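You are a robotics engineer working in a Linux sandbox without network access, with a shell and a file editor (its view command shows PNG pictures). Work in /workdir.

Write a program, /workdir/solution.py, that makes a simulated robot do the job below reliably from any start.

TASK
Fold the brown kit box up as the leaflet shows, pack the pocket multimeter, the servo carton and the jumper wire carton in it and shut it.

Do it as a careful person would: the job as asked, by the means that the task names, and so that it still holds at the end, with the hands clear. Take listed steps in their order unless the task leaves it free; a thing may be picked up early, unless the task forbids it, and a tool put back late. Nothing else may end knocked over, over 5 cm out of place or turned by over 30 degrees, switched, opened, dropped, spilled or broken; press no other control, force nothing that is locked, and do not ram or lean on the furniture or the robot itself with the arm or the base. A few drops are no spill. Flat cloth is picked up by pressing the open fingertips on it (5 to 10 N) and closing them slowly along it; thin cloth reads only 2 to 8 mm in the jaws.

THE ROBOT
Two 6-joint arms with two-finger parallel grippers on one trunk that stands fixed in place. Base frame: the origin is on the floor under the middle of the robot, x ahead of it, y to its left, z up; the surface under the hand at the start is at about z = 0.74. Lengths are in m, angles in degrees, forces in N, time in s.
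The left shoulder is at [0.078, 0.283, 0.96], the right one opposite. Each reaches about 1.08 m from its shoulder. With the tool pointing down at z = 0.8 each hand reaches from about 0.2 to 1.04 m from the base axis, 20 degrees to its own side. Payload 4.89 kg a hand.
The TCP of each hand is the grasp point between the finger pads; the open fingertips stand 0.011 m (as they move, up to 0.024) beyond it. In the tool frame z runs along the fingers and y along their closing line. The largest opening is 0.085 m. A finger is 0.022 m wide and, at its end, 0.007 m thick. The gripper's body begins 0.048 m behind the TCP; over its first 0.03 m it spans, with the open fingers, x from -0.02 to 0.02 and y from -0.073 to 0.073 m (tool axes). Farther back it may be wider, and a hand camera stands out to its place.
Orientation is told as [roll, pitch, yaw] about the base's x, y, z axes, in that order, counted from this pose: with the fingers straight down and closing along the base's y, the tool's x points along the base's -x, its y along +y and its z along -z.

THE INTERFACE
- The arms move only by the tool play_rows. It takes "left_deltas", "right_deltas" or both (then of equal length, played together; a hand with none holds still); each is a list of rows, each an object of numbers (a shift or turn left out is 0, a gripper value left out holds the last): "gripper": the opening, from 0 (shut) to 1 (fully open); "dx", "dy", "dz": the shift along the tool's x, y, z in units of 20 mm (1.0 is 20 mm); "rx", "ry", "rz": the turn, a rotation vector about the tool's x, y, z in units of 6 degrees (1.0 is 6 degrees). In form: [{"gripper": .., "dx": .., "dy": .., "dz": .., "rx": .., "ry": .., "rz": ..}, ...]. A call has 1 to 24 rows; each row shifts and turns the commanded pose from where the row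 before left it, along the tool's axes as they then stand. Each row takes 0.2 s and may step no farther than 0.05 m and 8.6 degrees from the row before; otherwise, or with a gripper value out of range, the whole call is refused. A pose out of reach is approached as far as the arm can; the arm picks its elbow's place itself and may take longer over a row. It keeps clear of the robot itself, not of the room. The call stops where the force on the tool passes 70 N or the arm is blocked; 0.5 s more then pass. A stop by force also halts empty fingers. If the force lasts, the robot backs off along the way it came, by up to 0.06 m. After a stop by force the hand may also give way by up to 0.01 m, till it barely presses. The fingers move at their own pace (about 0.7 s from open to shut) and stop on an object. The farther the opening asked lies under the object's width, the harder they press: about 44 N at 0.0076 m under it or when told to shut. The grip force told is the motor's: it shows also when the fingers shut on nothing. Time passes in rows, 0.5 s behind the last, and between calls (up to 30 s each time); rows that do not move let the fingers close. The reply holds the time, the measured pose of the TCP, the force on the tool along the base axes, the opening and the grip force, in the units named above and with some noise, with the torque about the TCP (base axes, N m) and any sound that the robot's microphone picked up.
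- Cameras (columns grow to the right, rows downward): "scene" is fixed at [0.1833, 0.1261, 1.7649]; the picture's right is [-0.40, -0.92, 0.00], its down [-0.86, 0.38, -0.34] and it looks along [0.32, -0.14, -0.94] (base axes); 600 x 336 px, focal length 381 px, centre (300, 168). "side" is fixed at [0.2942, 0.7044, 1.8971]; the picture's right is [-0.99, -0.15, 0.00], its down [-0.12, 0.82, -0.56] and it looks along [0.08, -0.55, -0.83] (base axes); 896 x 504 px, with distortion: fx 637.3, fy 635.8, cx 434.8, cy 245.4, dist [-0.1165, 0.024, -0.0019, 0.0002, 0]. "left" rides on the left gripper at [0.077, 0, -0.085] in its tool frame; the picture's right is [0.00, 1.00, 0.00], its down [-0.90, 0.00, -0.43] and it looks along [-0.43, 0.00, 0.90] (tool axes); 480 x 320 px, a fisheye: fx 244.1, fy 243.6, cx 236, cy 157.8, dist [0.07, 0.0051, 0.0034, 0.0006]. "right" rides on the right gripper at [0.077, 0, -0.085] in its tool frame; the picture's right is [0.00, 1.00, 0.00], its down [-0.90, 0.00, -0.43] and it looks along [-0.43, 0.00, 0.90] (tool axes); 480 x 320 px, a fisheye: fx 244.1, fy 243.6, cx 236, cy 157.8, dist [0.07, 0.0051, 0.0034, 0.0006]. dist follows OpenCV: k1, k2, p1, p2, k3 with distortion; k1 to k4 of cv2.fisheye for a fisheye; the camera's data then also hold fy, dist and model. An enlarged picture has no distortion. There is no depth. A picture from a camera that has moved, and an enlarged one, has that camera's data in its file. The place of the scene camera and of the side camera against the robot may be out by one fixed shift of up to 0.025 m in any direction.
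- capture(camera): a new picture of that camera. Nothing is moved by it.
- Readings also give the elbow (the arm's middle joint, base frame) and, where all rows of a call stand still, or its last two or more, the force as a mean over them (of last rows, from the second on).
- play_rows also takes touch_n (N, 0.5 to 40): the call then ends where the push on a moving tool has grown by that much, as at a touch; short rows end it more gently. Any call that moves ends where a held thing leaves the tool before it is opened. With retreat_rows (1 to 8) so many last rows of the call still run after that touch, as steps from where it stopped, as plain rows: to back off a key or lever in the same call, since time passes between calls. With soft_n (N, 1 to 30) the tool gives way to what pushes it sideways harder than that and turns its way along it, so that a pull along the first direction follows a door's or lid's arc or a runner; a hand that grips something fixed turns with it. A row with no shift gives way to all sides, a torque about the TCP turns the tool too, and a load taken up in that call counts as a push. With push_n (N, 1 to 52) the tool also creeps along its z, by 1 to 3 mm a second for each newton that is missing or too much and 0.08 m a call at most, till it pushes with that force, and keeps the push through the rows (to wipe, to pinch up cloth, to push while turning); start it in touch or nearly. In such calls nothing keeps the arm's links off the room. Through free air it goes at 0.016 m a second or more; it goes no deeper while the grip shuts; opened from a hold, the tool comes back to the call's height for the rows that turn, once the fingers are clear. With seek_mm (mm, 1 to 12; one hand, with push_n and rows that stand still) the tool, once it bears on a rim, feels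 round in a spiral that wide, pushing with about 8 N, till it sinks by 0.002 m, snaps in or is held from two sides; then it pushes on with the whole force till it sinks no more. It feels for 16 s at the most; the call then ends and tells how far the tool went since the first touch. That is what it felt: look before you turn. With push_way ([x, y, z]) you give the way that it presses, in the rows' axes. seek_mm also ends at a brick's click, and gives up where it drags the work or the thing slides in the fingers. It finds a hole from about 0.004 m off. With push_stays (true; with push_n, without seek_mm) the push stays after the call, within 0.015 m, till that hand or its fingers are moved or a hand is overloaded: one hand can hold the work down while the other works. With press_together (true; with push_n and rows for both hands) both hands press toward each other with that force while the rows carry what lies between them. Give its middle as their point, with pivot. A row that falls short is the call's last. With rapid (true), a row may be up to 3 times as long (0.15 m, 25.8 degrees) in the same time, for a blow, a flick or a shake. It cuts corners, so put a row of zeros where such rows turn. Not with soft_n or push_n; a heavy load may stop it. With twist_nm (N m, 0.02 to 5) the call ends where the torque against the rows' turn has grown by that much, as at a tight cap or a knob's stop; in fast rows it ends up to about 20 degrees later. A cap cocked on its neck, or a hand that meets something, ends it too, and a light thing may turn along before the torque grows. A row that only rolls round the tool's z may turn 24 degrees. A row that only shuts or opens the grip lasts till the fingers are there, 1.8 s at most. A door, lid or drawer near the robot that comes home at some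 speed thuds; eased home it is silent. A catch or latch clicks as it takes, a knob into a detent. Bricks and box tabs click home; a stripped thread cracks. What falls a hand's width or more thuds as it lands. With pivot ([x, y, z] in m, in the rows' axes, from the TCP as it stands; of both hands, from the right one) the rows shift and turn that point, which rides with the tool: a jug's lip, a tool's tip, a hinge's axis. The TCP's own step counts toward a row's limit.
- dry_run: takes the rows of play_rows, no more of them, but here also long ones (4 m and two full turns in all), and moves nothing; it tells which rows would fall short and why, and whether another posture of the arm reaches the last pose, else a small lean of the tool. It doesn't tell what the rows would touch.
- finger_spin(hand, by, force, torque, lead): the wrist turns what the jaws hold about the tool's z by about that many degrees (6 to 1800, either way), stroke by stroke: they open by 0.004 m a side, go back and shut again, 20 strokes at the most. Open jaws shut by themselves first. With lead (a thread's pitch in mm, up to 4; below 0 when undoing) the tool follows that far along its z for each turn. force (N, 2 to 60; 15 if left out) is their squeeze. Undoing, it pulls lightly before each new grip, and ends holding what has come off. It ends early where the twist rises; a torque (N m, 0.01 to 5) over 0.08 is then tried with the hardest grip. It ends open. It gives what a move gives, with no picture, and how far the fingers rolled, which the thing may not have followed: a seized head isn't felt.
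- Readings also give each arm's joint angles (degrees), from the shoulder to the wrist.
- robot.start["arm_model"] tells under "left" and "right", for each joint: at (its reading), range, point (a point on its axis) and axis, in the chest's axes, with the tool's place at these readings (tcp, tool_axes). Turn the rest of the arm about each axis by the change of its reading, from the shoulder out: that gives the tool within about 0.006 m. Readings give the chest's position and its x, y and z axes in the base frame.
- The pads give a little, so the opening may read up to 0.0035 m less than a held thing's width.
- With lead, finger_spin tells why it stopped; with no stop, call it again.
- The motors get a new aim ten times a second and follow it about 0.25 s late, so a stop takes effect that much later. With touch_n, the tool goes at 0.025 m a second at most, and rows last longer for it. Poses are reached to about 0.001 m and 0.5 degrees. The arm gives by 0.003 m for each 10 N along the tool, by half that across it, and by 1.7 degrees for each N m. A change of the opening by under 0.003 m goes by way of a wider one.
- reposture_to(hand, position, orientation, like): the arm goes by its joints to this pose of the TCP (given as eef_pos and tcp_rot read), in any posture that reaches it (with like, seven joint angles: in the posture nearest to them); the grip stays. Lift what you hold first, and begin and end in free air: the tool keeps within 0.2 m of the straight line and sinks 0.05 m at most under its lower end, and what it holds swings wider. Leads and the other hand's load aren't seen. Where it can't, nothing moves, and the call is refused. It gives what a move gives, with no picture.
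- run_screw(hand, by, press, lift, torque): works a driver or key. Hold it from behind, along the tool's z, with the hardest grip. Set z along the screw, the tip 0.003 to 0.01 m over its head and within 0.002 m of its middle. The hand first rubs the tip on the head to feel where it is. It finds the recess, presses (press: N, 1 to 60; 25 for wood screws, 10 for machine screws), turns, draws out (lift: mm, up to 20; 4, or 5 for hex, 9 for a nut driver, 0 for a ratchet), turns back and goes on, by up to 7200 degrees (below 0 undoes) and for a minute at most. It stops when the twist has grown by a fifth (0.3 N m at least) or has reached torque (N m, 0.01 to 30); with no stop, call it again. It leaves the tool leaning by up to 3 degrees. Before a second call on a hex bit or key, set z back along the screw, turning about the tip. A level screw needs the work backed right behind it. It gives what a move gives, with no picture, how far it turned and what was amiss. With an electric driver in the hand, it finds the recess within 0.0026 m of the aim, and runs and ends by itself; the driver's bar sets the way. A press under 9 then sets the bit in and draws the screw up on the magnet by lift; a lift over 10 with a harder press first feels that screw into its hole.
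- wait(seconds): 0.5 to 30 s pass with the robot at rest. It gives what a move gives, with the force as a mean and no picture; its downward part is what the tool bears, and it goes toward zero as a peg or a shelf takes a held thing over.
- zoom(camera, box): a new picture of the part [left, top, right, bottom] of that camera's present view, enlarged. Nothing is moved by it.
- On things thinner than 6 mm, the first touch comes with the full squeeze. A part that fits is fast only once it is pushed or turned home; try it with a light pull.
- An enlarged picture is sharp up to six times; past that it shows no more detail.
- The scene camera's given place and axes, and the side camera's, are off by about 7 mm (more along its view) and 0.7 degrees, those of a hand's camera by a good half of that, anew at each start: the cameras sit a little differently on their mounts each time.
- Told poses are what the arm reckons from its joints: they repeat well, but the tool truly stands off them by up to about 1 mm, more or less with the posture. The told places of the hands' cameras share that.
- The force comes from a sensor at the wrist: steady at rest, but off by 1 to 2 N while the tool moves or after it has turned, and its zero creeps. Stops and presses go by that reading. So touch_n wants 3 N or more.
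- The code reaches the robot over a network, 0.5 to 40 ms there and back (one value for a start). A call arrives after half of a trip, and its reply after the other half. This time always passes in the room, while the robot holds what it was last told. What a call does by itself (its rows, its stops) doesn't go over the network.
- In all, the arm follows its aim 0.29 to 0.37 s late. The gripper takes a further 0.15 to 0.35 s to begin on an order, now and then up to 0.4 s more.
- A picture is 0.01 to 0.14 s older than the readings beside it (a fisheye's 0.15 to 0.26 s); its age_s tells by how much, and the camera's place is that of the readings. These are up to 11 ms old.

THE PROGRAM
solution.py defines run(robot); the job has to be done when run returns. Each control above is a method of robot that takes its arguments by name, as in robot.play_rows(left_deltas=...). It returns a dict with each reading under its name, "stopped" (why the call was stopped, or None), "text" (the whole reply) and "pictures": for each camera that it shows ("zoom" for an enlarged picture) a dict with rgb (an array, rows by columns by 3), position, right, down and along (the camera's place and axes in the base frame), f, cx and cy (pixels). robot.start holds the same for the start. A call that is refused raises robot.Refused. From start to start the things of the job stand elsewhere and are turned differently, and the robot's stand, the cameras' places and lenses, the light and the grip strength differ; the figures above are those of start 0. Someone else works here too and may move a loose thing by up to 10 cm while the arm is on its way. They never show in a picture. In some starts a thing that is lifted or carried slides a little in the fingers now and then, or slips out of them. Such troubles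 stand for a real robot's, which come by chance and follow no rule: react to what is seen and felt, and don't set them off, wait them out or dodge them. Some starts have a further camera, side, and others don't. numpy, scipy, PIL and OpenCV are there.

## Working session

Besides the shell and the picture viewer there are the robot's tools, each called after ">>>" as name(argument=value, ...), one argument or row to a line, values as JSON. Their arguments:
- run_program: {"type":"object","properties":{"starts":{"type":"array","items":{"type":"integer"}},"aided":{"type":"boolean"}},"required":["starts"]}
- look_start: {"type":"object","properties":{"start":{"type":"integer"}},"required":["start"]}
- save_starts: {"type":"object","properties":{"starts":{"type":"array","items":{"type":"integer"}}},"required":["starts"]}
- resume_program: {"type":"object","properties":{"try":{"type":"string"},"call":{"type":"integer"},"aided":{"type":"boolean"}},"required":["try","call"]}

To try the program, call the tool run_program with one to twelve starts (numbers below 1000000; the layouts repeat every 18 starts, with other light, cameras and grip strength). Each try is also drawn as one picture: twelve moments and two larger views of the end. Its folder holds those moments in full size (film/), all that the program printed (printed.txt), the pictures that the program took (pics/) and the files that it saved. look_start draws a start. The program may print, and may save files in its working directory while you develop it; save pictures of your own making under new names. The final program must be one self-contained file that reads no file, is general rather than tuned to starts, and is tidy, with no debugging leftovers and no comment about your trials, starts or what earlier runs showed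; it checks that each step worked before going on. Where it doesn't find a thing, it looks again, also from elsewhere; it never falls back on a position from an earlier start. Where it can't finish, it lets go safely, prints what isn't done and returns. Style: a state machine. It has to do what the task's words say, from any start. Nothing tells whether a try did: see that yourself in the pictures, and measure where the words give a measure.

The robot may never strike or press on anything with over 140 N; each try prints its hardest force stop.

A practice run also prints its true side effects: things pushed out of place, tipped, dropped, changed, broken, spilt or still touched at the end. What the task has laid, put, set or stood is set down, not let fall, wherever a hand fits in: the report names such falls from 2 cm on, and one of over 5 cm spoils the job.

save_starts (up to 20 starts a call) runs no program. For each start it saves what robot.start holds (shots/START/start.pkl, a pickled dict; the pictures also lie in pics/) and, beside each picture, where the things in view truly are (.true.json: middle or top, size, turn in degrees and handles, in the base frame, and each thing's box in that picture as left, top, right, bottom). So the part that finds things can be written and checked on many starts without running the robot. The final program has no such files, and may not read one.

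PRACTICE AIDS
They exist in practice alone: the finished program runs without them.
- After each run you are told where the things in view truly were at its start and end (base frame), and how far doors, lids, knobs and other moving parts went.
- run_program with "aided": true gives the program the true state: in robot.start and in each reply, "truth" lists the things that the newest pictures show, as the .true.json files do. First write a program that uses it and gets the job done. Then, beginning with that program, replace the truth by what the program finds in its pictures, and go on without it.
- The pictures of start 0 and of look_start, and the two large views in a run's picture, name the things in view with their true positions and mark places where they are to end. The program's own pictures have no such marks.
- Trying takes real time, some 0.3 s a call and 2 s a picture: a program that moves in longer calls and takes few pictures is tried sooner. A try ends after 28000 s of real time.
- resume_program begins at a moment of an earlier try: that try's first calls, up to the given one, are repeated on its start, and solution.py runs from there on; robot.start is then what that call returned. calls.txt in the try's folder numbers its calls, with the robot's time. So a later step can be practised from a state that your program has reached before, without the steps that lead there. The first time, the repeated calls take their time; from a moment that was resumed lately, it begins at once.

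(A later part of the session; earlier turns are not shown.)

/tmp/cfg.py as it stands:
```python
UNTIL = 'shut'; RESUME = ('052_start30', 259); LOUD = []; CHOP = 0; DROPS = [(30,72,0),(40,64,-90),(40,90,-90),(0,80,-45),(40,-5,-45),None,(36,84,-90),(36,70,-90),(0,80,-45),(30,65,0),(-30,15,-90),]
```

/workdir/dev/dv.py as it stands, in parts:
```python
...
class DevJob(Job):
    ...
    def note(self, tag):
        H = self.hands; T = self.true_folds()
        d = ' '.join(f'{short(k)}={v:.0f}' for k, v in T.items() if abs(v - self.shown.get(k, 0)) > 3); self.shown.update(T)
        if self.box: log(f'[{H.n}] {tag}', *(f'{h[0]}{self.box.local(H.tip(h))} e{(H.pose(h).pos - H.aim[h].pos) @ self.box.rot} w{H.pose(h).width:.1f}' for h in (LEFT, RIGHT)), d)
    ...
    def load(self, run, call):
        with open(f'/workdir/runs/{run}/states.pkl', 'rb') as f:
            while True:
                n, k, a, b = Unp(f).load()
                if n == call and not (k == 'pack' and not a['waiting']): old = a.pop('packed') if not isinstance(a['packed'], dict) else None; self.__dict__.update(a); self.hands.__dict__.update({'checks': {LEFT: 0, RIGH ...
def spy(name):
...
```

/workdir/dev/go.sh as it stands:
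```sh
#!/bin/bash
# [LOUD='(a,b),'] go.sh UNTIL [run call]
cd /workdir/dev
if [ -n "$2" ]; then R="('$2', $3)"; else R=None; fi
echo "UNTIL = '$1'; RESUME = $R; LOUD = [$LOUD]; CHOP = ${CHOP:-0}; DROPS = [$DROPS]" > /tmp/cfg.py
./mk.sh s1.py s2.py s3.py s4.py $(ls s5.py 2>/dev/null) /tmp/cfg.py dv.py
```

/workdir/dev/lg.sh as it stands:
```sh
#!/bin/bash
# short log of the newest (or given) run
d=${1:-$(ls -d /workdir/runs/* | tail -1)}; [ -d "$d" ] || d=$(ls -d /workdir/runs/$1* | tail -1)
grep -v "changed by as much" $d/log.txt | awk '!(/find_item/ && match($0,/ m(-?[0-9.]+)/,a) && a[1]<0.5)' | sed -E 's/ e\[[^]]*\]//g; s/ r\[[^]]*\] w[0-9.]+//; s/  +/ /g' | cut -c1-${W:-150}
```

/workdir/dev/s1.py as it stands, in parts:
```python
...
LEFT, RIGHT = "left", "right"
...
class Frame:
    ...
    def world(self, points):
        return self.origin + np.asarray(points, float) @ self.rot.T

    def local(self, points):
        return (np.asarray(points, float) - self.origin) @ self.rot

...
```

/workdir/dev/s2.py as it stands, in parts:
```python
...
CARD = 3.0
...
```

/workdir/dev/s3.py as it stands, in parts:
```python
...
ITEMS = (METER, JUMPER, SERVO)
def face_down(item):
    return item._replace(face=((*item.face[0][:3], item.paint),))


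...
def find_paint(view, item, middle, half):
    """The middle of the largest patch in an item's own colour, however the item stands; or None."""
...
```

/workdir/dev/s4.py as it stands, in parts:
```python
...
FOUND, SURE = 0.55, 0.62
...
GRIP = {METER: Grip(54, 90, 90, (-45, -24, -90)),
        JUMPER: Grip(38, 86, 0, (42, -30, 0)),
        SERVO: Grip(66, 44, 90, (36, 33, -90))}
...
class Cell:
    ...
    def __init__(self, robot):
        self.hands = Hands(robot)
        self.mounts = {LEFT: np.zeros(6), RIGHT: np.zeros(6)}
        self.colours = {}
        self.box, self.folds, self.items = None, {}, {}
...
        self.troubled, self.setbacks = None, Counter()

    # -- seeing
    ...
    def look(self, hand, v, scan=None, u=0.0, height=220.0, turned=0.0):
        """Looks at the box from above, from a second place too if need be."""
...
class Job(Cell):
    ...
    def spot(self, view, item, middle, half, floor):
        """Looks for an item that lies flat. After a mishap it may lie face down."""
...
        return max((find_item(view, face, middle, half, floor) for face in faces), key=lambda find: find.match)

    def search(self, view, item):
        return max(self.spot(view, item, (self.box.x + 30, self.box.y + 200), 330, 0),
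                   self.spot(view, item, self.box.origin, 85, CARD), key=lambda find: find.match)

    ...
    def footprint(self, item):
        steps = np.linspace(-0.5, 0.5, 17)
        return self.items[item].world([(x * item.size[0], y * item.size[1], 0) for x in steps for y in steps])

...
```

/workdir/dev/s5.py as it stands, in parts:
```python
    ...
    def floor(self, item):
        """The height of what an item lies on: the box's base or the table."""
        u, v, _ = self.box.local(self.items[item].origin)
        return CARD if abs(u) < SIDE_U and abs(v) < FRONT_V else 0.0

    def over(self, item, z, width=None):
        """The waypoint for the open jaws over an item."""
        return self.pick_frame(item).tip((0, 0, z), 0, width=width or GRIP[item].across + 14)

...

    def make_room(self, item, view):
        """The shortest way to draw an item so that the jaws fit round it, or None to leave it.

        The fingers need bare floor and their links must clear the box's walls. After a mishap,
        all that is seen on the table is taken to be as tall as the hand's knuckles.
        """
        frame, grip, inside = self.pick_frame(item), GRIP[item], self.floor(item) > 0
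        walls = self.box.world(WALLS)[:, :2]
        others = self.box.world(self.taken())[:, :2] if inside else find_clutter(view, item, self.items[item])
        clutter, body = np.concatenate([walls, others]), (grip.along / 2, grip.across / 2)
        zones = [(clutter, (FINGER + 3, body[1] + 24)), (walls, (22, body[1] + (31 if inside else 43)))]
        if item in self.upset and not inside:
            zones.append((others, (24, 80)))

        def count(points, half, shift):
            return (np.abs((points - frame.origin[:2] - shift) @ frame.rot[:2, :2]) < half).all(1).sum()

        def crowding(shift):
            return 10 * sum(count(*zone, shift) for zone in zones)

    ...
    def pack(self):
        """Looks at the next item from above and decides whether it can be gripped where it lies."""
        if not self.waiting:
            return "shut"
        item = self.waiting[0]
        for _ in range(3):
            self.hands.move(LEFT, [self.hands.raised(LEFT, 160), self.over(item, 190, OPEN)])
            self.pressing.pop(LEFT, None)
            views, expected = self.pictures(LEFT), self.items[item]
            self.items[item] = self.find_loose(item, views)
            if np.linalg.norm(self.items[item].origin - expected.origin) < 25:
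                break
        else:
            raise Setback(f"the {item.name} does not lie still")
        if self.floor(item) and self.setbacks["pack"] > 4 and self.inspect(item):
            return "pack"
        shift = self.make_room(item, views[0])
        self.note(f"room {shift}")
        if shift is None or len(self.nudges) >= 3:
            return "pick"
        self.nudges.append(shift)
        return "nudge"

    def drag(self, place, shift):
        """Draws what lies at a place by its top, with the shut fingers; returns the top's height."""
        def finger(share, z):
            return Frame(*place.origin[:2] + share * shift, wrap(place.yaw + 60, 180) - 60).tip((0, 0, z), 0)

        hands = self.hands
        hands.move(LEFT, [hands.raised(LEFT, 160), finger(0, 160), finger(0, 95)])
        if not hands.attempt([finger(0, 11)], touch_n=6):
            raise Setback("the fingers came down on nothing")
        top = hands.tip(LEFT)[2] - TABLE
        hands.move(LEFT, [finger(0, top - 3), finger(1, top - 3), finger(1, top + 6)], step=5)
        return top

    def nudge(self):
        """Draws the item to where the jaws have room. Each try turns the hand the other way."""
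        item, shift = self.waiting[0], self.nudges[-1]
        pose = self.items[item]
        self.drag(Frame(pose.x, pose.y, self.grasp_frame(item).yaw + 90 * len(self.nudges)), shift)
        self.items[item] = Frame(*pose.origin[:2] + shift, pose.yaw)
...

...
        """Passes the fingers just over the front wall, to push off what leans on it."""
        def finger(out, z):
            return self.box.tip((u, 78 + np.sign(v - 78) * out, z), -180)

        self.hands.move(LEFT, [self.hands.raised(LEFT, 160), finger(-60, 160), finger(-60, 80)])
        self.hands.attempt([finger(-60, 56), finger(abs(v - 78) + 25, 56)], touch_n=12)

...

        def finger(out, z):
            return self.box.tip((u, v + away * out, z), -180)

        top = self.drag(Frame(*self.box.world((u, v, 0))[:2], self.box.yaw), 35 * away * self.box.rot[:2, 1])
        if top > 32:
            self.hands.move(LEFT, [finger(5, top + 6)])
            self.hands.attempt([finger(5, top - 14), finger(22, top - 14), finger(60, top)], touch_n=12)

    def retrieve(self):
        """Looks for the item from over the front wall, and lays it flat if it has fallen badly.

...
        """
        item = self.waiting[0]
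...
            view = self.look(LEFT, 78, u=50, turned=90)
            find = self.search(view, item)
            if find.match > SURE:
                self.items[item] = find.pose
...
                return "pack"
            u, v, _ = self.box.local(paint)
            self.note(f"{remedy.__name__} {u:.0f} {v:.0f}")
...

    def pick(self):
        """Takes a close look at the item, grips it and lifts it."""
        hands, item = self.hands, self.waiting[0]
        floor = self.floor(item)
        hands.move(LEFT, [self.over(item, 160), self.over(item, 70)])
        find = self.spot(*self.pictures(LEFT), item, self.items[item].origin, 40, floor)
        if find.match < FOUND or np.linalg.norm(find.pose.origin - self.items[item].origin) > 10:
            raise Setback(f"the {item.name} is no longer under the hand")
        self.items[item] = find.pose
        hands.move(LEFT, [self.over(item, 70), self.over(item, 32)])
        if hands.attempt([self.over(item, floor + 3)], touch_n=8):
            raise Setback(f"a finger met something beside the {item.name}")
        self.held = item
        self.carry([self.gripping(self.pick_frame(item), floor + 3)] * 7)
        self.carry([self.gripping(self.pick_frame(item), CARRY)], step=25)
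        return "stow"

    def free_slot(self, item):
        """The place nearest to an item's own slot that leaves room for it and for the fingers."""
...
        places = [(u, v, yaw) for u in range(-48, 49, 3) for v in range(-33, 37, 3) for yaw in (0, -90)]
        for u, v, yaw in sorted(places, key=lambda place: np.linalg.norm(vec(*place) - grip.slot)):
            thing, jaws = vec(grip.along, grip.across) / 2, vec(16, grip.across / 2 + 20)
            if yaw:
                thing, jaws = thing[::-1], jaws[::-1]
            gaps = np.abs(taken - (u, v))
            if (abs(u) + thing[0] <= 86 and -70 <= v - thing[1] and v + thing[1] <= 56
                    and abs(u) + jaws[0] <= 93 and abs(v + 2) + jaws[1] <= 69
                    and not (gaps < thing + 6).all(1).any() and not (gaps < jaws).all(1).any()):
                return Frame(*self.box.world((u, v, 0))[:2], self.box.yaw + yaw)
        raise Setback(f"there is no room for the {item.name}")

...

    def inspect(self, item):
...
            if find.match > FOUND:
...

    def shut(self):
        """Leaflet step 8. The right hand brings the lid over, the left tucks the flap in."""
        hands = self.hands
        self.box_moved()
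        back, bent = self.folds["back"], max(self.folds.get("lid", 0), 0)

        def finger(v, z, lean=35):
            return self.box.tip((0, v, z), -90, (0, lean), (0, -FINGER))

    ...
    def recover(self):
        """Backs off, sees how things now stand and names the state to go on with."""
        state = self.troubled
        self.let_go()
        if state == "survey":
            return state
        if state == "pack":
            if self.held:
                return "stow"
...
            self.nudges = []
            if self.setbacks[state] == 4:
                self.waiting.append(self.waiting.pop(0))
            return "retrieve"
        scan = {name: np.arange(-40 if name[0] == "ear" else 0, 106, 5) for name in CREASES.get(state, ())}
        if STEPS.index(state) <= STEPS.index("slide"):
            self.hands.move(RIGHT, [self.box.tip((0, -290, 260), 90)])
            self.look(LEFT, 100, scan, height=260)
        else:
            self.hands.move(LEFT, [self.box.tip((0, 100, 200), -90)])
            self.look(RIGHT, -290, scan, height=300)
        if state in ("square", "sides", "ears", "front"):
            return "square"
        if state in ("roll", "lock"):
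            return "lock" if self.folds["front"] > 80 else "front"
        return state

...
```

```bash
cd /workdir; dev/lg.sh | grep -v "^==" | grep -v "dropped on purpose" | sed -E 's/ l\[[^]]*\] w[0-9.]+//' | head -150
```

```text
DROP jumper (40, 83, 0) -> [ 41. 123.8 8. ] yaw 0.0 tilt 180
[271] l box 423,-110,-0.4 m0.99 err [ 1.6 -0.8] 0.4 
[271] find_item jumper [ 43.6 141.9] -180 m0.59 err [ 1.1 17.4] z-0 -0.1 TILT 180
[271] find_item jumper_ [ 43.5 124.6] -0 m0.80 err [-0.8 -0.1] z-0 0.4 TILT 180
[274] find_item jumper [ 40.8 153.3] -180 m0.58 err [-1.8 28.8] z-0 0.3 TILT 180
[274] find_item jumper_ [ 43.3 123.8] -0 m0.81 err [-0.6 0.7] z-0 0.5 TILT 180
[274] room [12.9 48.3] 
[280] find_item jumper_ [ 56.4 172.2] 2 m0.87 err [-1. 0.4] z-0 0.5 TILT 180
[280] room None 
[283] find_item jumper [ 54. 154.3] 2 m0.71 err [ 2. 18.2] z-0 0.2 TILT 180
[283] find_item jumper_ [ 57.2 172.3] 2 m0.86 err [-1.8 0.4] z-0 0.6 TILT 180
DROP jumper (30, 72, 0) -> [28.3 36.4 11. ] yaw 0.0 tilt 0
[298] l box 423,-110,-0.4 m0.96 err [ 1.5 -0.7] 0.4 
[298] find_item jumper [29.7 35.7] -0 m0.59 err [-1.4 0.8] z2 0.8
[298] find_item jumper [28.1 35.9] -0 m0.83 err [0.1 0.6] z2 0.4
[301] find_item jumper [29.1 36. ] -0 m0.55 err [-0.9 0.5] z2 0.5
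[301] find_item jumper [28.8 36.1] -0 m0.80 err [-0.5 0.4] z2 0.7
[301] room [-10. -17.3] 
[307] find_item jumper [25.8 27.7] -0 m0.57 err [-0.5 -0.2] z2 0.8
[307] find_item jumper [26.1 27.8] -0 m0.81 err [-0.8 -0.2] z2 0.5
[307] room [-2.6 -9.7] 
[313] find_item jumper [26. 25.2] -0 m0.60 err [-1.6 0.4] z2 0.5
[313] find_item jumper [25.4 25.2] -0 m0.83 err [-1.1 0.3] z2 0.5
[313] room [-8.7 -5. ] 
[319] find_item jumper [24.1 23.4] -0 m0.57 err [-1.8 0.1] z2 0.6
[319] find_item jumper [23.4 23.4] -0 m0.80 err [-1.1 0.1] z2 0.6
[319] room [-9.7 -2.6] 
[325] find_item jumper [21.9 22.8] 0 m0.56 err [-1.6 -0.3] z2 0.0
[325] find_item jumper [21.5 22.8] 0 m0.80 err [-1.2 -0.4] z2 0.4
[325] room None 
[328] find_item jumper [21.6 22.6] -0 m0.83 err [-1.2 -0.1] z2 0.5
[330] SETBACK a finger met something beside the jumper wire carton 
[335] l box 418,-121,0.1 m0.97 err [ 1.3 -0.7] -0.1 
[335] find_item jumper [28.3 34.4] -0 m0.60 err [-1.9 -0.1] z2 0.2
[335] find_item jumper [26.9 34.7] -0 m0.83 err [-0.6 -0.4] z2 0.0
[338] find_item jumper [28. 34.9] 0 m0.55 err [-1.6 -0.6] z2 -0.2
[338] find_item jumper [27.6 34.9] 0 m0.80 err [-1.2 -0.6] z2 -0.1
[338] room [-10. -17.3] 
[341] find_item jumper [27.6 35. ] -0 m0.82 err [-1.2 -0.6] z2 0.1
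[343] SETBACK a finger met something beside the jumper wire carton 
[348] l box 418,-119,0.4 m0.97 err [0.9 0. ] 0.6 
[348] find_item jumper [27.6 34. ] 0 m0.62 err [-1.4 0.8] z2 0.5
[348] find_item jumper [26.5 34.2] 0 m0.86 err [-0.3 0.6] z2 0.4
[351] find_item jumper [27.6 34.3] 0 m0.56 err [-1.4 0.5] z2 0.5
[351] find_item jumper [27.2 34.4] 0 m0.81 err [-1. 0.4] z2 0.4
[351] room [-10. -17.3] 
[354] find_item jumper [27.9 34.5] 0 m0.82 err [-1.7 0.3] z2 0.5
[356] SETBACK a finger met something beside the jumper wire carton 
[361] l box 418,-117,0.9 m0.93 err [ 0.6 -0.7] 0.1 
[361] find_item servo [-76. 189.1] 99 m0.64 err [-0.6 -0.4] z-0 0.2
[364] find_item servo [-76. 187.9] 99 m0.85 err [ 0.5 -0.5] z-0 0.0
[364] room None 
[367] find_item servo [-75.8 188.2] 99 m0.90 err [ 0.3 -0.3] z-0 -0.3
DROP servo (40, 64, -90) -> [40.2 39.7 42. ] yaw 1.0 tilt 90
[382] l box 418,-118,0.7 m0.94 err [ 0.5 -0.4] 0.3 
[382] find_item servo [56.3 25.8] -3 m0.57 err [-16.9 13.5] z32 2.9 TILT 90
[382] sweep 45 38 
[388] l box 418,-118,0.8 m0.95 err [ 0.7 -0.2] 0.2 
[388] find_item servo [ 44.2 -20.1] -2 m0.53 err [-4.2 22.2] z14 1.9 TILT 147
[388] find_item servo _ [44.7 -1.2] 179 m0.75 err [ 4. -3.4] z14 1.0 TILT 147
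[388] find_item servo _ [44.2 -0.3] -1 m0.81 err [-3.5 2.5] z14 1.3 TILT 147
[391] find_item servo [ 40.5 -19. ] -0 m0.57 err [ 0.2 21.2] z14 0.2 TILT 147
[391] find_item servo _ [40.7 -0.1] -1 m0.73 err [-0. 2.3] z14 0.7 TILT 147
[391] find_item servo _ [40.7 1.1] -0 m0.80 err [-0. 1.1] z14 0.4 TILT 147
[391] room [-9.7 2.6] 
[397] find_item servo [ 36.3 -16.4] -0 m0.57 err [-0.8 21.7] z14 0.6 TILT 148
[397] find_item servo _ [36.7 2.8] -1 m0.73 err [-1. 2.5] z14 0.8 TILT 148
[397] find_item servo _ [36.6 3.8] -0 m0.81 err [-0.9 1.5] z14 0.6 TILT 148
[397] room [-2.6 9.7] 
[403] find_item servo [ 34.8 -17.3] -0 m0.57 err [-0.1 21.6] z12 0.3 TILT 149
[403] find_item servo _ [35. 1.2] -1 m0.69 err [-0.3 3.1] z12 0.8 TILT 149
[403] find_item servo [ 34.8 -15.4] -0 m0.64 err [-0.1 19.7] z12 0.2 TILT 149
[403] find_item servo _ [35. 2.7] 0 m0.76 err [-0.3 1.6] z12 0.1 TILT 149
[403] room None 
[406] find_item servo [ 35.5 -14.5] -1 m0.63 err [-1. 18.8] z12 0.9 TILT 149
[406] find_item servo _ [31.4 3.7] -0 m0.73 err [3.3 0.7] z12 0.6 TILT 149
DROP servo (40, 90, -90) -> [ 41.6 130.2 10. ] yaw 8.0 tilt 0
[421] l box 415,-116,1.1 m0.98 err [ 1.3 -0.7] -0.1 
[421] find_item servo [ 45.9 128.9] 6 m0.76 err [-0.1 -0.4] z-0 0.8
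[424] find_item servo [ 46. 129.1] 6 m0.80 err [-0.3 -0.5] z-0 0.8
[424] room None 
[427] find_item servo [ 46.3 129.6] 6 m0.87 err [-0.6 -1. ] z-0 0.8
DROP servo (0, 80, -45) -> [-32.4 120. 22. ] yaw -8.0 tilt 90
[442] l box 415,-116,0.9 m0.94 err [ 1.1 -0.8] 0.1 
[442] find_item servo [-31.4 133.7] 171 m0.63 err [-0.7 13.9] z12 0.1 TILT 90
[454] find_item servo [-35.6 112. ] 170 m0.62 err [-1.3 -8.2] z12 1.1 TILT 90
[454] room [17.5 30.3] 
[469] find_item servo [-16.5 141.8] 170 m0.69 err [-0.9 -7. ] z12 -0.1 TILT 90
[469] room None 
[472] find_item servo [-11.8 122.9] -9 m0.52 err [-6.6 24.9] z12 -1.0 TILT 90
[472] SETBACK the servo carton is no longer under the hand 
[477] l box 415,-116,1.0 m0.93 err [ 1.3 -0.5] -0.0 
[477] find_item servo [-11.5 164.2] 170 m0.70 err [-0.1 15.6] z12 -0.4 TILT 90
[489] find_item servo [-15.8 142.3] 170 m0.69 err [-0.6 -6.7] z12 0.0 TILT 90
[489] room None 
[492] find_item servo [-11.8 123. ] -9 m0.52 err [-6.2 25.1] z12 -1.1 TILT 90
[492] SETBACK the servo carton is no longer under the hand 
[497] l box 415,-116,1.1 m0.94 err [ 1.3 -0.7] -0.1 
[497] find_item servo [-11.6 164.2] 171 m0.70 err [-0.2 15.8] z12 -0.8 TILT 90
[509] find_item servo [-15.9 142. ] 170 m0.68 err [-0.8 -6.8] z12 -0.2 TILT 90
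[509] room None 
[512] find_item servo [-11.8 122.7] -9 m0.51 err [-6. 25.2] z12 -1.3 TILT 90
[512] SETBACK the servo carton is no longer under the hand 
[517] l box 415,-116,1.1 m0.93 err [ 1.5 -0.6] -0.1 
[517] find_item jumper [26.4 35.9] 0 m0.59 err [-1.3 0.1] z2 -0.3
[517] find_item jumper [25.7 36.2] -0 m0.83 err [-0.6 -0.3] z2 -0.0
[520] find_item jumper [26.8 36.6] -0 m0.53 err [-1.6 -0.6] z2 0.2
[520] find_item jumper [26.4 36.5] -0 m0.78 err [-1.3 -0.5] z2 0.1
[520] room [ -5.2 -19.3] 
[526] find_item jumper [24.7 24.4] -0 m0.58 err [-1.7 -0.4] z2 0.0
[526] find_item jumper [24.2 24.4] -0 m0.82 err [-1.3 -0.3] z2 0.0
[526] room [-9.7 -2.6] 
[532] find_item jumper [21.5 24. ] -0 m0.52 err [-0.5 -1. ] z2 0.3
[532] find_item jumper [21. 24.1] -0 m0.77 err [-0.1 -1. ] z2 0.1
[532] room [-9.7 -2.6] 
[538] find_item jumper [18.1 22.9] -0 m0.52 err [-1.1 0.2] z2 0.1
[538] find_item jumper [17.9 23. ] 0 m0.77 err [-0.9 0.2] z2 -0.2
[538] room None 
[541] find_item jumper [17.9 22.8] 0 m0.81 err [-1. 0.3] z2 -0.3
[543] SETBACK a finger met something beside the jumper wire carton top=94 inner=85
[548] l box 408,-128,1.9 m0.97 err [0.9 0.5] 0.1 
[548] find_item jumper [26.2 36.2] 0 m0.61 err [-2. 0.5] z2 -0.3
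[548] find_item jumper [24.6 36.5] 0 m0.83 err [-0.4 0.3] z2 -0.3
[551] find_item jumper [25.8 37.2] 0 m0.54 err [-1.6 -0.5] z2 0.1
[551] find_item jumper [24.9 37.3] 0 m0.79 err [-0.8 -0.5] z2 -0.2
[554] l box 409,-126,2.0 m0.87 err [-0.3 -1.2] 0.0 
[554] find_item jumper [24.3 35.6] 1 m0.83 err [-1.4 -0.6] z2 -0.5
[566] find_item servo [ -7.6 152.2] 169 m0.67 err [-0.6 -6.1] z12 -0.0 TILT 90
[566] room None 
[569] find_item servo [ -4.5 132. ] -11 m0.57 err [-6.3 25.3] z12 0.1 TILT 90
[569] SETBACK the servo carton is no longer under the hand 
[574] l box 408,-127,2.0 m0.96 err [ 1.5 -0.1] -0.0 
[574] find_item servo [ -0.6 175.3] 170 m0.71 err [ 0.4 16.4] z12 -0.6 TILT 90
[577] find_item servo [ -7.3 135.3] -10 m0.51 err [-1.1 24.1] z12 -0.6 TILT 90
[586] find_item servo [ -5.8 153.2] 169 m0.67 err [-0.7 -6.2] z12 0.1 TILT 90
[586] room None 
[589] find_item servo [ -2.6 133.3] -11 m0.58 err [-6.2 25.2] z12 -0.1 TILT 90
[589] SETBACK the servo carton is no longer under the hand 
[594] l box 408,-127,1.9 m0.96 err [ 1. -0.3] 0.1 
[594] find_item servo [ -1.4 175.3] 170 m0.71 err [ 0.4 16.7] z12 -0.6 TILT 90
[606] find_item servo [ -6.9 153.1] 169 m0.67 err [-1. -6.1] z12 -0.0 TILT 90
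[606] room None 
[609] find_item servo [ -3.3 133.1] -11 m0.59 err [-6.3 25.2] z12 -0.0 TILT 90
[609] SETBACK the servo carton is no longer under the hand 
[614] l box 408,-127,2.0 m0.96 err [ 1.2 -0.2] 0.0 
[614] find_item servo [ -1. 175.5] 170 m0.71 err [ 0.3 16.8] z12 -0.7 TILT 90
[617] find_item servo [ -7.6 135.5] -11 m0.51 err [-1.2 23.7] z12 -0.1 TILT 90
[626] find_item servo [ -6.1 153.1] 169 m0.68 err [-0.6 -6.2] z12 0.1 TILT 90
[626] room None 
[629] find_item servo [ -3.1 133. ] -11 m0.58 err [-6.1 25.3] z12 -0.1 TILT 90
```

```bash
cd /workdir/dev; python3 - <<'E'
s=open('s4.py').read()
s=s.replace('''After a mishap it may lie face down."""
        faces = (item, face_down(item)) if self.setbacks["pack"] else (item,)''','''After a mishap it may lie face down."""
        faces = (item, face_down(item)) if item in self.upset else (item,)''')
s=s.replace('''        self.pressing, self.waiting, self.held, self.packed = {}, list(ITEMS), None, np.empty((0, 3))
        self.troubled, self.setbacks, self.nudges = None, Counter(), []
''','''        self.pressing, self.held = {}, None
        self.waiting, self.packed, self.upset, self.nudges = list(ITEMS), {}, set(), []
        self.troubled, self.setbacks = None, Counter()
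''')
open('s4.py','w').write(s)
s=open('s5.py').read()
s=s.replace('''    def make_room(self''','''    def taken(self):
        """Points of the box's base that the packed items cover."""
        return np.concatenate([np.empty((0, 3)), *self.packed.values()])

    def make_room(self''')
s=s.replace("self.box.world(self.packed)[:, :2]","self.box.world(self.taken())[:, :2]")
s=s.replace('if self.setbacks["pack"] and not inside','if item in self.upset and not inside')
s=s.replace("        grip = GRIP[item]\n        places","        grip, taken = GRIP[item], self.taken()[:, :2]\n        places").replace("np.abs(self.packed[:, :2] - (u, v))","np.abs(taken - (u, v))")
s=s.replace("len(self.nudges) >= 4","len(self.nudges) >= 3")
s=s.replace('''pose.yaw)
        return "pack"

    def sweep''','''pose.yaw)
        return "retrieve" if self.floor(item) else "pack"

    def sweep''')
s=s.replace("finger(0, 160), finger(0, 70)])","finger(0, 160), finger(0, 95)])")
a=s.index("    def retrieve(self)"); b=s.index("    def pick(self)")
s=s[:a]+'''    def retrieve(self):
        """Looks for the item from over the front wall, and lays it flat if it has fallen badly.

        Each setback makes the look of an item that seems to lie flat count for less.
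        """
        item = self.waiting[0]
        for remedy in (self.sweep, self.topple, None):
            view = self.look(LEFT, 78, u=50, turned=90)
            find = self.search(view, item)
            if find.match > SURE:
                self.items[item] = find.pose
            paint = find_paint(view, item, self.box.world((0, 70, 0)), 120)
            if find.match > 0.7 + 0.025 * self.setbacks["pack"] or paint is None or remedy is None:
                return "pack"
            u, v, _ = self.box.local(paint)
            self.note(f"{remedy.__name__} {u:.0f} {v:.0f}")
            remedy(u, v)

'''+s[b:]
s=s.replace('''    def sweep(self, u, v, away):''','''    def sweep(self, u, v):''').replace("78 + away * out, z), -180)\n\n        self.hands.move","78 + np.sign(v - 78) * out, z), -180)\n\n        self.hands.move")
s=s.replace('''    def topple(self, u, v, away):
        """Draws an item that stands on edge away from the front wall and tips it over."""
''','''    def topple(self, u, v):
        """Draws an item that stands on edge to where a finger fits behind it, and tips it over."""
        away = 1 if 78 < v < 150 or v < 0 else -1

''')
a=s.index("    def inspect(self"); b=s.index("    def shut(self)")
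s=s[:a]+'''    def inspect(self, item):
        """Ticks off the items that are seen in the box, clear of where the wings and the flap go."""
        view = self.look(LEFT, 5, height=170)
        for thing in (*self.packed, item):
            find = self.spot(view, thing, self.box.origin, 85, CARD)
            if find.match > FOUND:
                self.items[thing] = find.pose
                self.packed[thing] = points = self.box.local(self.footprint(thing))
                if np.abs(points[:, 0]).max() > 92 or points[:, 1].min() < -79 or points[:, 1].max() > 64:
                    del self.packed[thing]
        self.waiting = [thing for thing in dict.fromkeys((*self.waiting, *ITEMS)) if thing not in self.packed]
        if item in self.packed:
            self.setbacks["pack"], self.nudges = 0, []
        return item in self.packed

'''+s[b:]
s=s.replace('''            if self.setbacks[state] == 4:
                self.waiting, self.nudges = self.waiting[1:] + self.waiting[:1], []
''','''            self.upset.add(self.waiting[0])
            self.nudges = []
            if self.setbacks[state] == 4:
                self.waiting.append(self.waiting.pop(0))
''')
open('s5.py','w').write(s)
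s=open('dv.py').read()
import re
a=s.index("a['packed'] = np.concatenate"); b=s.index("self.__dict__.update(a); self.hands")
s=s[:a]+"old = a.pop('packed') if not isinstance(a['packed'], dict) else None; "+s[b:]
s=s.replace("| b); return k","| b); old is None or self.packed.update({i: self.box.local(self.footprint(i)) for i in ITEMS if i not in self.waiting}); return k")
open('dv.py','w').write(s)
E
DROPS='(30,72,0),(40,64,-90),(40,90,-90),(0,80,-45),(40,-5,-45),None,(36,84,-90),(36,70,-90),(0,80,-45),(30,65,0),(-30,15,-90),' ./go.sh shut 052_start30 259; echo ok
```

```text
ok
```

>>> resume_program(
  try="052_start30",
  call=259,
  aided=true,
)

```text
start 30: the program ran to its end; ended at 1440 s after 430 calls; force stops 0; side effects: home servo was dropped, not set down; home wires was dropped, not set down; servo carton was let fall 5 cm into its place; jumper wire carton was let fall 7 cm into its place; picture: runs/057_start30/film.png
truly, at the start (base frame, m): brown kit box middle [0.407, -0.177, 0.741], turned 156.0 degrees; pocket multimeter middle [0.524, 0.15, 0.748], turned -77.0 degrees; brown kit box inside top [0.406, -0.178, 0.743], turned 156.0 degrees; servo carton middle [0.34, 0.07, 0.75], turned 100.0 degrees; jumper wire carton middle [0.542, 0.041, 0.748], turned 3.0 degrees; box leaflet middle [0.717, -0.174, 0.873], turned -92.0 degrees; brown kit box left back ear middle [0.478, -0.324, 0.741], turned to 0.0 degrees (shut 90.0, open 0.0); brown kit box left lid wing middle [0.427, -0.415, 0.741], turned to 0.0 degrees (shut 90.0, open 0.0); brown kit box left side middle [0.521, -0.228, 0.741], turned to 0.0 degrees (shut 90.0, open 0.0); yellow patch plug middle [0.45, 0.228, 0.746], turned -90.0 degrees; brown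 kit box left front ear middle [0.565, -0.13, 0.741], turned to -0.0 degrees (shut 90.0, open 0.0); brown kit box back wall middle [0.364, -0.273, 0.741], turned to -0.0 degrees (shut 90.0, open 0.0); brown kit box lid middle [0.323, -0.365, 0.741], turned to -0.0 degrees (shut 90.0, open 0.0); yellow patch plug middle [0.45, 0.318, 0.746], turned -90.0 degrees; brown kit box inner wall middle [0.472, -0.03, 0.741], turned to -0.0 degrees (shut 90.0, open 0.0); brown kit box wall top middle [0.461, -0.055, 0.741], turned to -0.0 degrees (shut 90.0, open 0.0)
truly, at the end (base frame, m): brown kit box middle [0.431, -0.263, 0.741], turned 177.0 degrees; pocket multimeter middle [0.384, -0.283, 0.751], turned 178.0 degrees; brown kit box inside top [0.431, -0.265, 0.743], turned 177.0 degrees; servo carton middle [0.464, -0.238, 0.753], turned -5.0 degrees; jumper wire carton middle [0.468, -0.295, 0.751], turned -3.0 degrees; brown kit box wall top middle [0.435, -0.184, 0.79], turned to 88.5 degrees (shut 90.0, open 0.0); brown kit box inner wall middle [0.435, -0.188, 0.766], turned to 90.6 degrees (shut 90.0, open 0.0); brown kit box front wall middle [0.435, -0.181, 0.766], turned to 89.4 degrees (shut 90.0, open 0.0); brown kit box right side middle [0.33, -0.258, 0.766], turned to 90.0 degrees (shut 90.0, open 0.0); brown kit box left side middle [0.532, -0.268, 0.766], turned to 90.1 degrees (shut 90.0, open 0.0); brown kit box right back ear middle [0.353, -0.338, 0.765], turned to 88.2 degrees (shut 90.0, open 0.0); brown kit box left back ear middle [0.501, -0.347, 0.765], turned to 85.8 degrees (shut 90.0, open 0.0); brown kit box back wall middle [0.426, -0.365, 0.755], turned to 33.4 degrees (shut 90.0, open 0.0); brown kit box lid flap middle [0.418, -0.515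, 0.87], turned to 52.9 degrees (shut 90.0, open 0.0); brown kit box lid middle [0.421, -0.449, 0.809], turned to -1.0 degrees (shut 90.0, open 0.0); brown kit box right lid wing middle [0.326, -0.437, 0.826], turned to 93.7 degrees (shut 90.0, open 0.0)
truly, parts that move: brown kit box left back ear turns from 90 (shut) to 0 (open) degrees: 0 at the start, 0 to 86.2 on the way, 85.8 at the end; brown kit box left lid wing turns from 90 (shut) to 0 (open) degrees: 0 at the start, 0 to 94.7 on the way, 94.6 at the end; brown kit box left side turns from 90 (shut) to 0 (open) degrees: 0 at the start, 0 to 90.1 on the way, 90.1 at the end; brown kit box left front ear turns from 90 (shut) to 0 (open) degrees: -0 at the start, -0 to -0 on the way, -0 at the end; brown kit box back wall turns from 90 (shut) to 0 (open) degrees: -0 at the start, -0 to 38.1 on the way, 33.4 at the end; brown kit box lid turns from 90 (shut) to 0 (open) degrees: -0 at the start, -1.1 to -0 on the way, -1 at the end; brown kit box inner wall turns from 90 (shut) to 0 (open) degrees: -0 at the start, -0 to 90.6 on the way, 90.6 at the end; brown kit box wall top turns from 90 (shut) to 0 (open) degrees: -0 at the start, -0 to 88.5 on the way, 88.5 at the end
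stow: dropped on purpose
pick: a finger met something beside the jumper wire carton
pick: a finger met something beside the jumper wire carton
stow: dropped on purpose
stow: dropped on purpose
stow: dropped on purpose
stow: dropped on purpose
stow: dropped on purpose
stow: dropped on purpose
pick: a finger met something beside the servo carton
pick: a finger met something beside the servo carton
pick: a finger met something beside the servo carton
pick: a finger met something beside the servo carton
```

```bash
cd /workdir; cat > dev/lg2.sh <<'E'
#!/bin/bash
# very short log: best find per picture only
/workdir/dev/lg.sh $1 | grep -v "^==" | grep -v "dropped on purpose" | grep -v "room None" | sed -E 's/ l\[[^]]*\] w[0-9.]+//; s/find_item //' | awk '{ if (match($0,/^(\[[0-9]+\]) (pocket|jumper|servo).* m(-?[0-9.]+)/,a)) { k=a[1] a[2]; if (k!=key) { if (key) print best; key=k; bm=-9 } if (a[3]>bm) { bm=a[3]; best=$0 } } else { if (key) print best; key=""; if (!/ box .* m(0\.[89]|1)/) print } } END { if (key) print best }'
E
chmod +x dev/lg2.sh; dev/lg2.sh | head -130
```

```text
DROP jumper (30, 72, 0) -> [27.7 33.7 11. ] yaw 0.0 tilt 180
[271] jumper_ [29. 34.9] 0 m0.79 err [ 0.1 -0.2] z2 0.2 TILT 180
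[274] jumper_ [30. 35.2] -180 m0.79 err [1. 0.6] z2 0.3 TILT 180
[274] room [ -0. -20.] 
[280] jumper_ [29. 35.4] -1 m0.77 err [-0.1 0.9] z2 1.5 TILT 180
[283] jumper_ [29.5 36.3] -180 m0.78 err [0.6 0. ] z2 0.2 TILT 180
[283] room [ -0. -20.] 
[289] jumper_ [29.4 34.3] 0 m0.76 err [-0.4 0.4] z2 -0.4 TILT 180
[292] jumper_ [28.8 32.6] -180 m0.79 err [-0.2 -2.1] z2 -0.3 TILT 180
[292] room [ -0. -15.] 
[298] jumper_ [28.7 33.8] -0 m0.77 err [-0.1 0.7] z2 0.3 TILT 180
[301] jumper_ [29.7 34.8] -180 m0.77 err [1.1 0.3] z2 -0.3 TILT 180
[301] room [ -0. -20.] 
[304] jumper_ [30.7 34.5] -180 m0.80 err [ 2.1 -0.1] z2 -0.3 TILT 180
[306] SETBACK a finger met something beside the jumper wire carton 
[311] jumper_ [28.3 33.8] 0 m0.78 err [0.1 0.7] z2 0.5 TILT 180
[314] jumper_ [28.5 32.6] -180 m0.78 err [ 0. -1.9] z2 0.5 TILT 180
[314] room [ -0. -15.] 
[320] jumper_ [28.6 33.3] 0 m0.76 err [0.1 0.5] z2 -0.6 TILT 180
[323] jumper_ [28.9 32.1] 180 m0.77 err [ 0.2 -1.6] z2 0.2 TILT 180
[323] room [ -0. -15.] 
[329] jumper_ [29.2 33.5] -0 m0.77 err [-0.9 1. ] z2 0.1 TILT 180
[332] jumper_ [29.1 32.3] -180 m0.78 err [ 0.7 -2.3] z2 -0.2 TILT 180
[332] room [ -0. -15.] 
[338] jumper_ [29. 32.5] 0 m0.77 err [-0.8 0.7] z2 -0.1 TILT 180
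[341] jumper_ [29.6 33.5] -180 m0.79 err [1.5 0.3] z2 0.2 TILT 180
[341] room [ -0. -20.] 
[344] jumper_ [30.2 33.3] 0 m0.80 err [-2.1 -0.1] z2 -0.1 TILT 180
[346] SETBACK a finger met something beside the jumper wire carton 
[351] jumper_ [28.5 32.5] 0 m0.76 err [-0.6 0.6] z2 -0.0 TILT 180
[351] sweep 24 36 
[357] jumper_ [28.7 32.5] -0 m0.77 err [-0.3 0.5] z2 0.3 TILT 180
[357] topple 24 36 
[363] jumper_ [28.2 32.8] 0 m0.72 err [0.2 0.6] z2 0.4 TILT 180
[366] jumper_ [28.4 31.6] -179 m0.78 err [ 0. -1.8] z2 -0.1 TILT 180
[366] room [ -0. -15.] 
[372] jumper_ [28.4 29.3] 1 m0.77 err [0.2 0.9] z2 0.4 TILT 180
[372] sweep 24 33 
[378] jumper_ [28.7 29.4] 1 m0.78 err [0.3 0.6] z2 0.7 TILT 180
[381] jumper_ [29.1 30. ] -178 m0.80 err [0.2 0. ] z2 0.1 TILT 180
[381] room [ -3.9 -14.5] 
[387] jumper_ [28. 29.2] 1 m0.76 err [-0.1 0. ] z2 0.5 TILT 180
[387] sweep 24 34 
[393] jumper_ [29.3 29.4] 1 m0.77 err [-1.1 -0.3] z2 0.3 TILT 180
[393] topple 24 33 
[399] jumper_ [28.4 29. ] 1 m0.76 err [-0. 0.4] z2 0.1 TILT 180
[402] jumper_ [29.2 30.1] 2 m0.80 err [-0.9 -0.7] z2 -0.3 TILT 180
[402] room [ -3.9 -14.5] 
[408] jumper_ [28.2 22.2] -179 m0.77 err [ 0.3 -1. ] z2 0.0 TILT 180
[408] sweep 24 26 
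[414] jumper_ [28. 22.3] 1 m0.77 err [0. 0.9] z2 0.1 TILT 180
[414] topple 24 26 
[420] jumper_ [27.8 22.8] 2 m0.76 err [-0.6 0.7] z2 0.1 TILT 180
[423] jumper_ [28.6 24.1] 2 m0.82 err [-1.4 -0.5] z2 0.4 TILT 180
[423] room [-2.6 -9.7] 
[426] jumper_ [29.6 23.9] -178 m0.81 err [2.4 0.3] z2 0.3 TILT 180
DROP jumper (40, 64, -90) -> [40.4 59.2 43. ] yaw -93.0 tilt 127
[441] jumper_ [51.7 60.8] 63 m0.52 err [-7.4 9.4] z34 26.8 TILT 127
[441] sweep 44 63 
[447] jumper [ 40.2 -24.3] 91 m0.84 err [ 1.4 -0.6] z2 -0.5
[450] jumper [ 41.6 -23.7] 90 m0.81 err [0.7 0.7] z2 -0.2
[453] jumper [ 41.6 -23.6] 90 m0.83 err [0.6 0.8] z2 -0.2
DROP jumper (40, 90, -90) -> [40.4 99.2 41. ] yaw 87.0 tilt 57
[468] jumper [ 45.7 109. ] 117 m0.52 err [-6. 9.5] z32 -27.4 TILT 57
[468] sweep 40 91 
[474] jumper_ [ 38.8 178.5] -90 m0.87 err [1.2 1.7] z-0 0.3 TILT 180
[477] jumper_ [ 41.3 176.4] 90 m0.81 err [0.9 0.8] z-0 0.1 TILT 180
[480] jumper_ [ 41.1 175.9] -90 m0.80 err [-1.4 -0.6] z-0 0.2 TILT 180
DROP jumper (0, 80, -45) -> [ 10.2 102.7 8. ] yaw -3.0 tilt 180
[495] jumper_ [ 11.1 103.6] 0 m0.72 err [-1. -1.1] z-0 -0.0 TILT 180
[495] sweep 7 102 
[501] jumper_ [ 11. 103.6] 180 m0.71 err [0.6 1.2] z-0 -0.0 TILT 180
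[501] topple 7 102 
[507] jumper_ [ 9.4 137.9] -0 m0.85 
[510] jumper_ [ 10.3 138.5] -1 m0.84 
[510] room [ 0. 30.] 
[516] jumper_ [ 10. 167.4] -2 m0.87 err [-0.6 -0.6] z-0 0.5 TILT 180
[519] jumper_ [ 10.5 167.3] -2 m0.86 err [-1.2 -0.5] z-0 0.4 TILT 180
DROP jumper (40, -5, -45) -> [38.5 -3.9 11. ] yaw -49.0 tilt 180
[534] jumper_ [39.2 -5.3] -47 m0.83 err [-1.5 0.5] z2 0.6 TILT 180
[537] jumper_ [39.4 -4.1] -47 m0.84 err [-0.7 -0.5] z2 0.7 TILT 180
[540] jumper_ [40.6 -5. ] 133 m0.84 err [2.2 0.8] z2 0.8 TILT 180
[547] find_held jumper [ 56.8 -29.9] -180 m0.09 err [16.9 -0.1] z72 0.8 TILT 180
[554] pocket [-44.3 -23.5] -180 m0.79 err [0.5 0.3] z2 -0.6
[554] jumper_ [ 40.1 -31.6] -1 m0.75 err [-1.5 0.8] z2 0.6 TILT 180
[557] servo [-106.6 320.9] 103 m0.86 err [ 0.5 -0.6] z-0 -0.0
[560] servo [-106.5 321.1] 103 m0.90 err [ 0.3 -0.4] z-0 -0.1
DROP servo (36, 84, -90) -> [ 35.7 127.3 10. ] yaw -3.0 tilt 180
[575] servo _ [ 38.6 128.1] -0 m0.74 err [-0.6 -0.1] z-0 0.2 TILT 180
[578] servo _ [ 38.5 127.1] 179 m0.65 err [ 0.5 -0.8] z-0 0.3 TILT 180
[581] servo _ [ 38.5 127.8] -1 m0.60 err [-0.5 0.1] z-0 0.4 TILT 180
DROP servo (36, 70, -90) -> [34.3 58.7 25. ] yaw -5.0 tilt 90
[596] servo [42.1 67.8] 179 m0.54 err [8.2 9.1] z14 -0.7 TILT 90
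[596] sweep 35 59 
[602] servo [41.9 67.8] 178 m0.56 err [8.5 9.1] z14 0.1 TILT 90
[602] topple 34 59 
[610] servo [33.3 24.6] -2 m0.80 err [-0.7 0.9] z2 0.1
[613] servo [33.3 25. ] -2 m0.76 err [-0.7 0.4] z2 0.1
[616] servo [33.2 25.8] -2 m0.63 err [-0.6 -0.4] z2 0.2
[618] SETBACK a finger met something beside the servo carton 
[623] servo [32.8 24.7] -2 m0.80 err [-0.4 0.9] z2 0.1
[626] servo [32.8 25.2] -2 m0.76 err [-0.4 0.4] z2 -0.1
[629] servo [32.7 26. ] -3 m0.63 err [-0.2 -0.4] z2 0.9
[631] SETBACK a finger met something beside the servo carton 
[636] servo [32.7 24.7] -2 m0.80 err [-0.6 1.2] z2 0.4
[639] servo [32.6 25.8] -2 m0.77 err [-0.5 0.1] z2 0.2
[639] room [ 0. 15.] 
[645] servo [33.3 24.8] -2 m0.81 err [-0.1 0.9] z2 -0.1
[648] servo [33.4 26.1] -2 m0.77 err [-0.2 -0.3] z2 -0.6
[651] servo [33.5 25.8] -2 m0.62 err [-0.2 -0. ] z2 -0.3
[653] SETBACK a finger met something beside the servo carton 
[658] servo [33.1 24.8] -2 m0.80 err [-0.1 1.3] z2 -0.1
[661] servo [32.9 25.8] -2 m0.76 err [0.1 0.3] z2 -0.3
[664] servo [33.1 26. ] -3 m0.63 err [-0.1 0. ] z2 0.2
[666] SETBACK a finger met something beside the servo carton 
[671] servo [33.2 24.8] -2 m0.80 err [-0.4 0.9] z2 -0.2
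[671] sweep 29 39 
[677] servo [33.1 24.8] -2 m0.80 err [-0.4 1. ] z2 -0.1
[677] topple 30 39 
[683] servo [32.9 25. ] -2 m0.78 err [-0.7 1.8] z2 0.0
[686] servo [33.6 25.7] -2 m0.74 err [-1.4 1. ] z2 0.1
[689] pocket [-46.3 -23.8] -180 m0.76 err [0. 0.2] z2 0.7
[689] jumper_ [ 40. -31.3] -1 m0.74 err [-1.8 -0.2] z2 0.6 TILT 180
[689] servo [32.7 24.3] -2 m0.80 err [-1.6 0.8] z2 0.1
```

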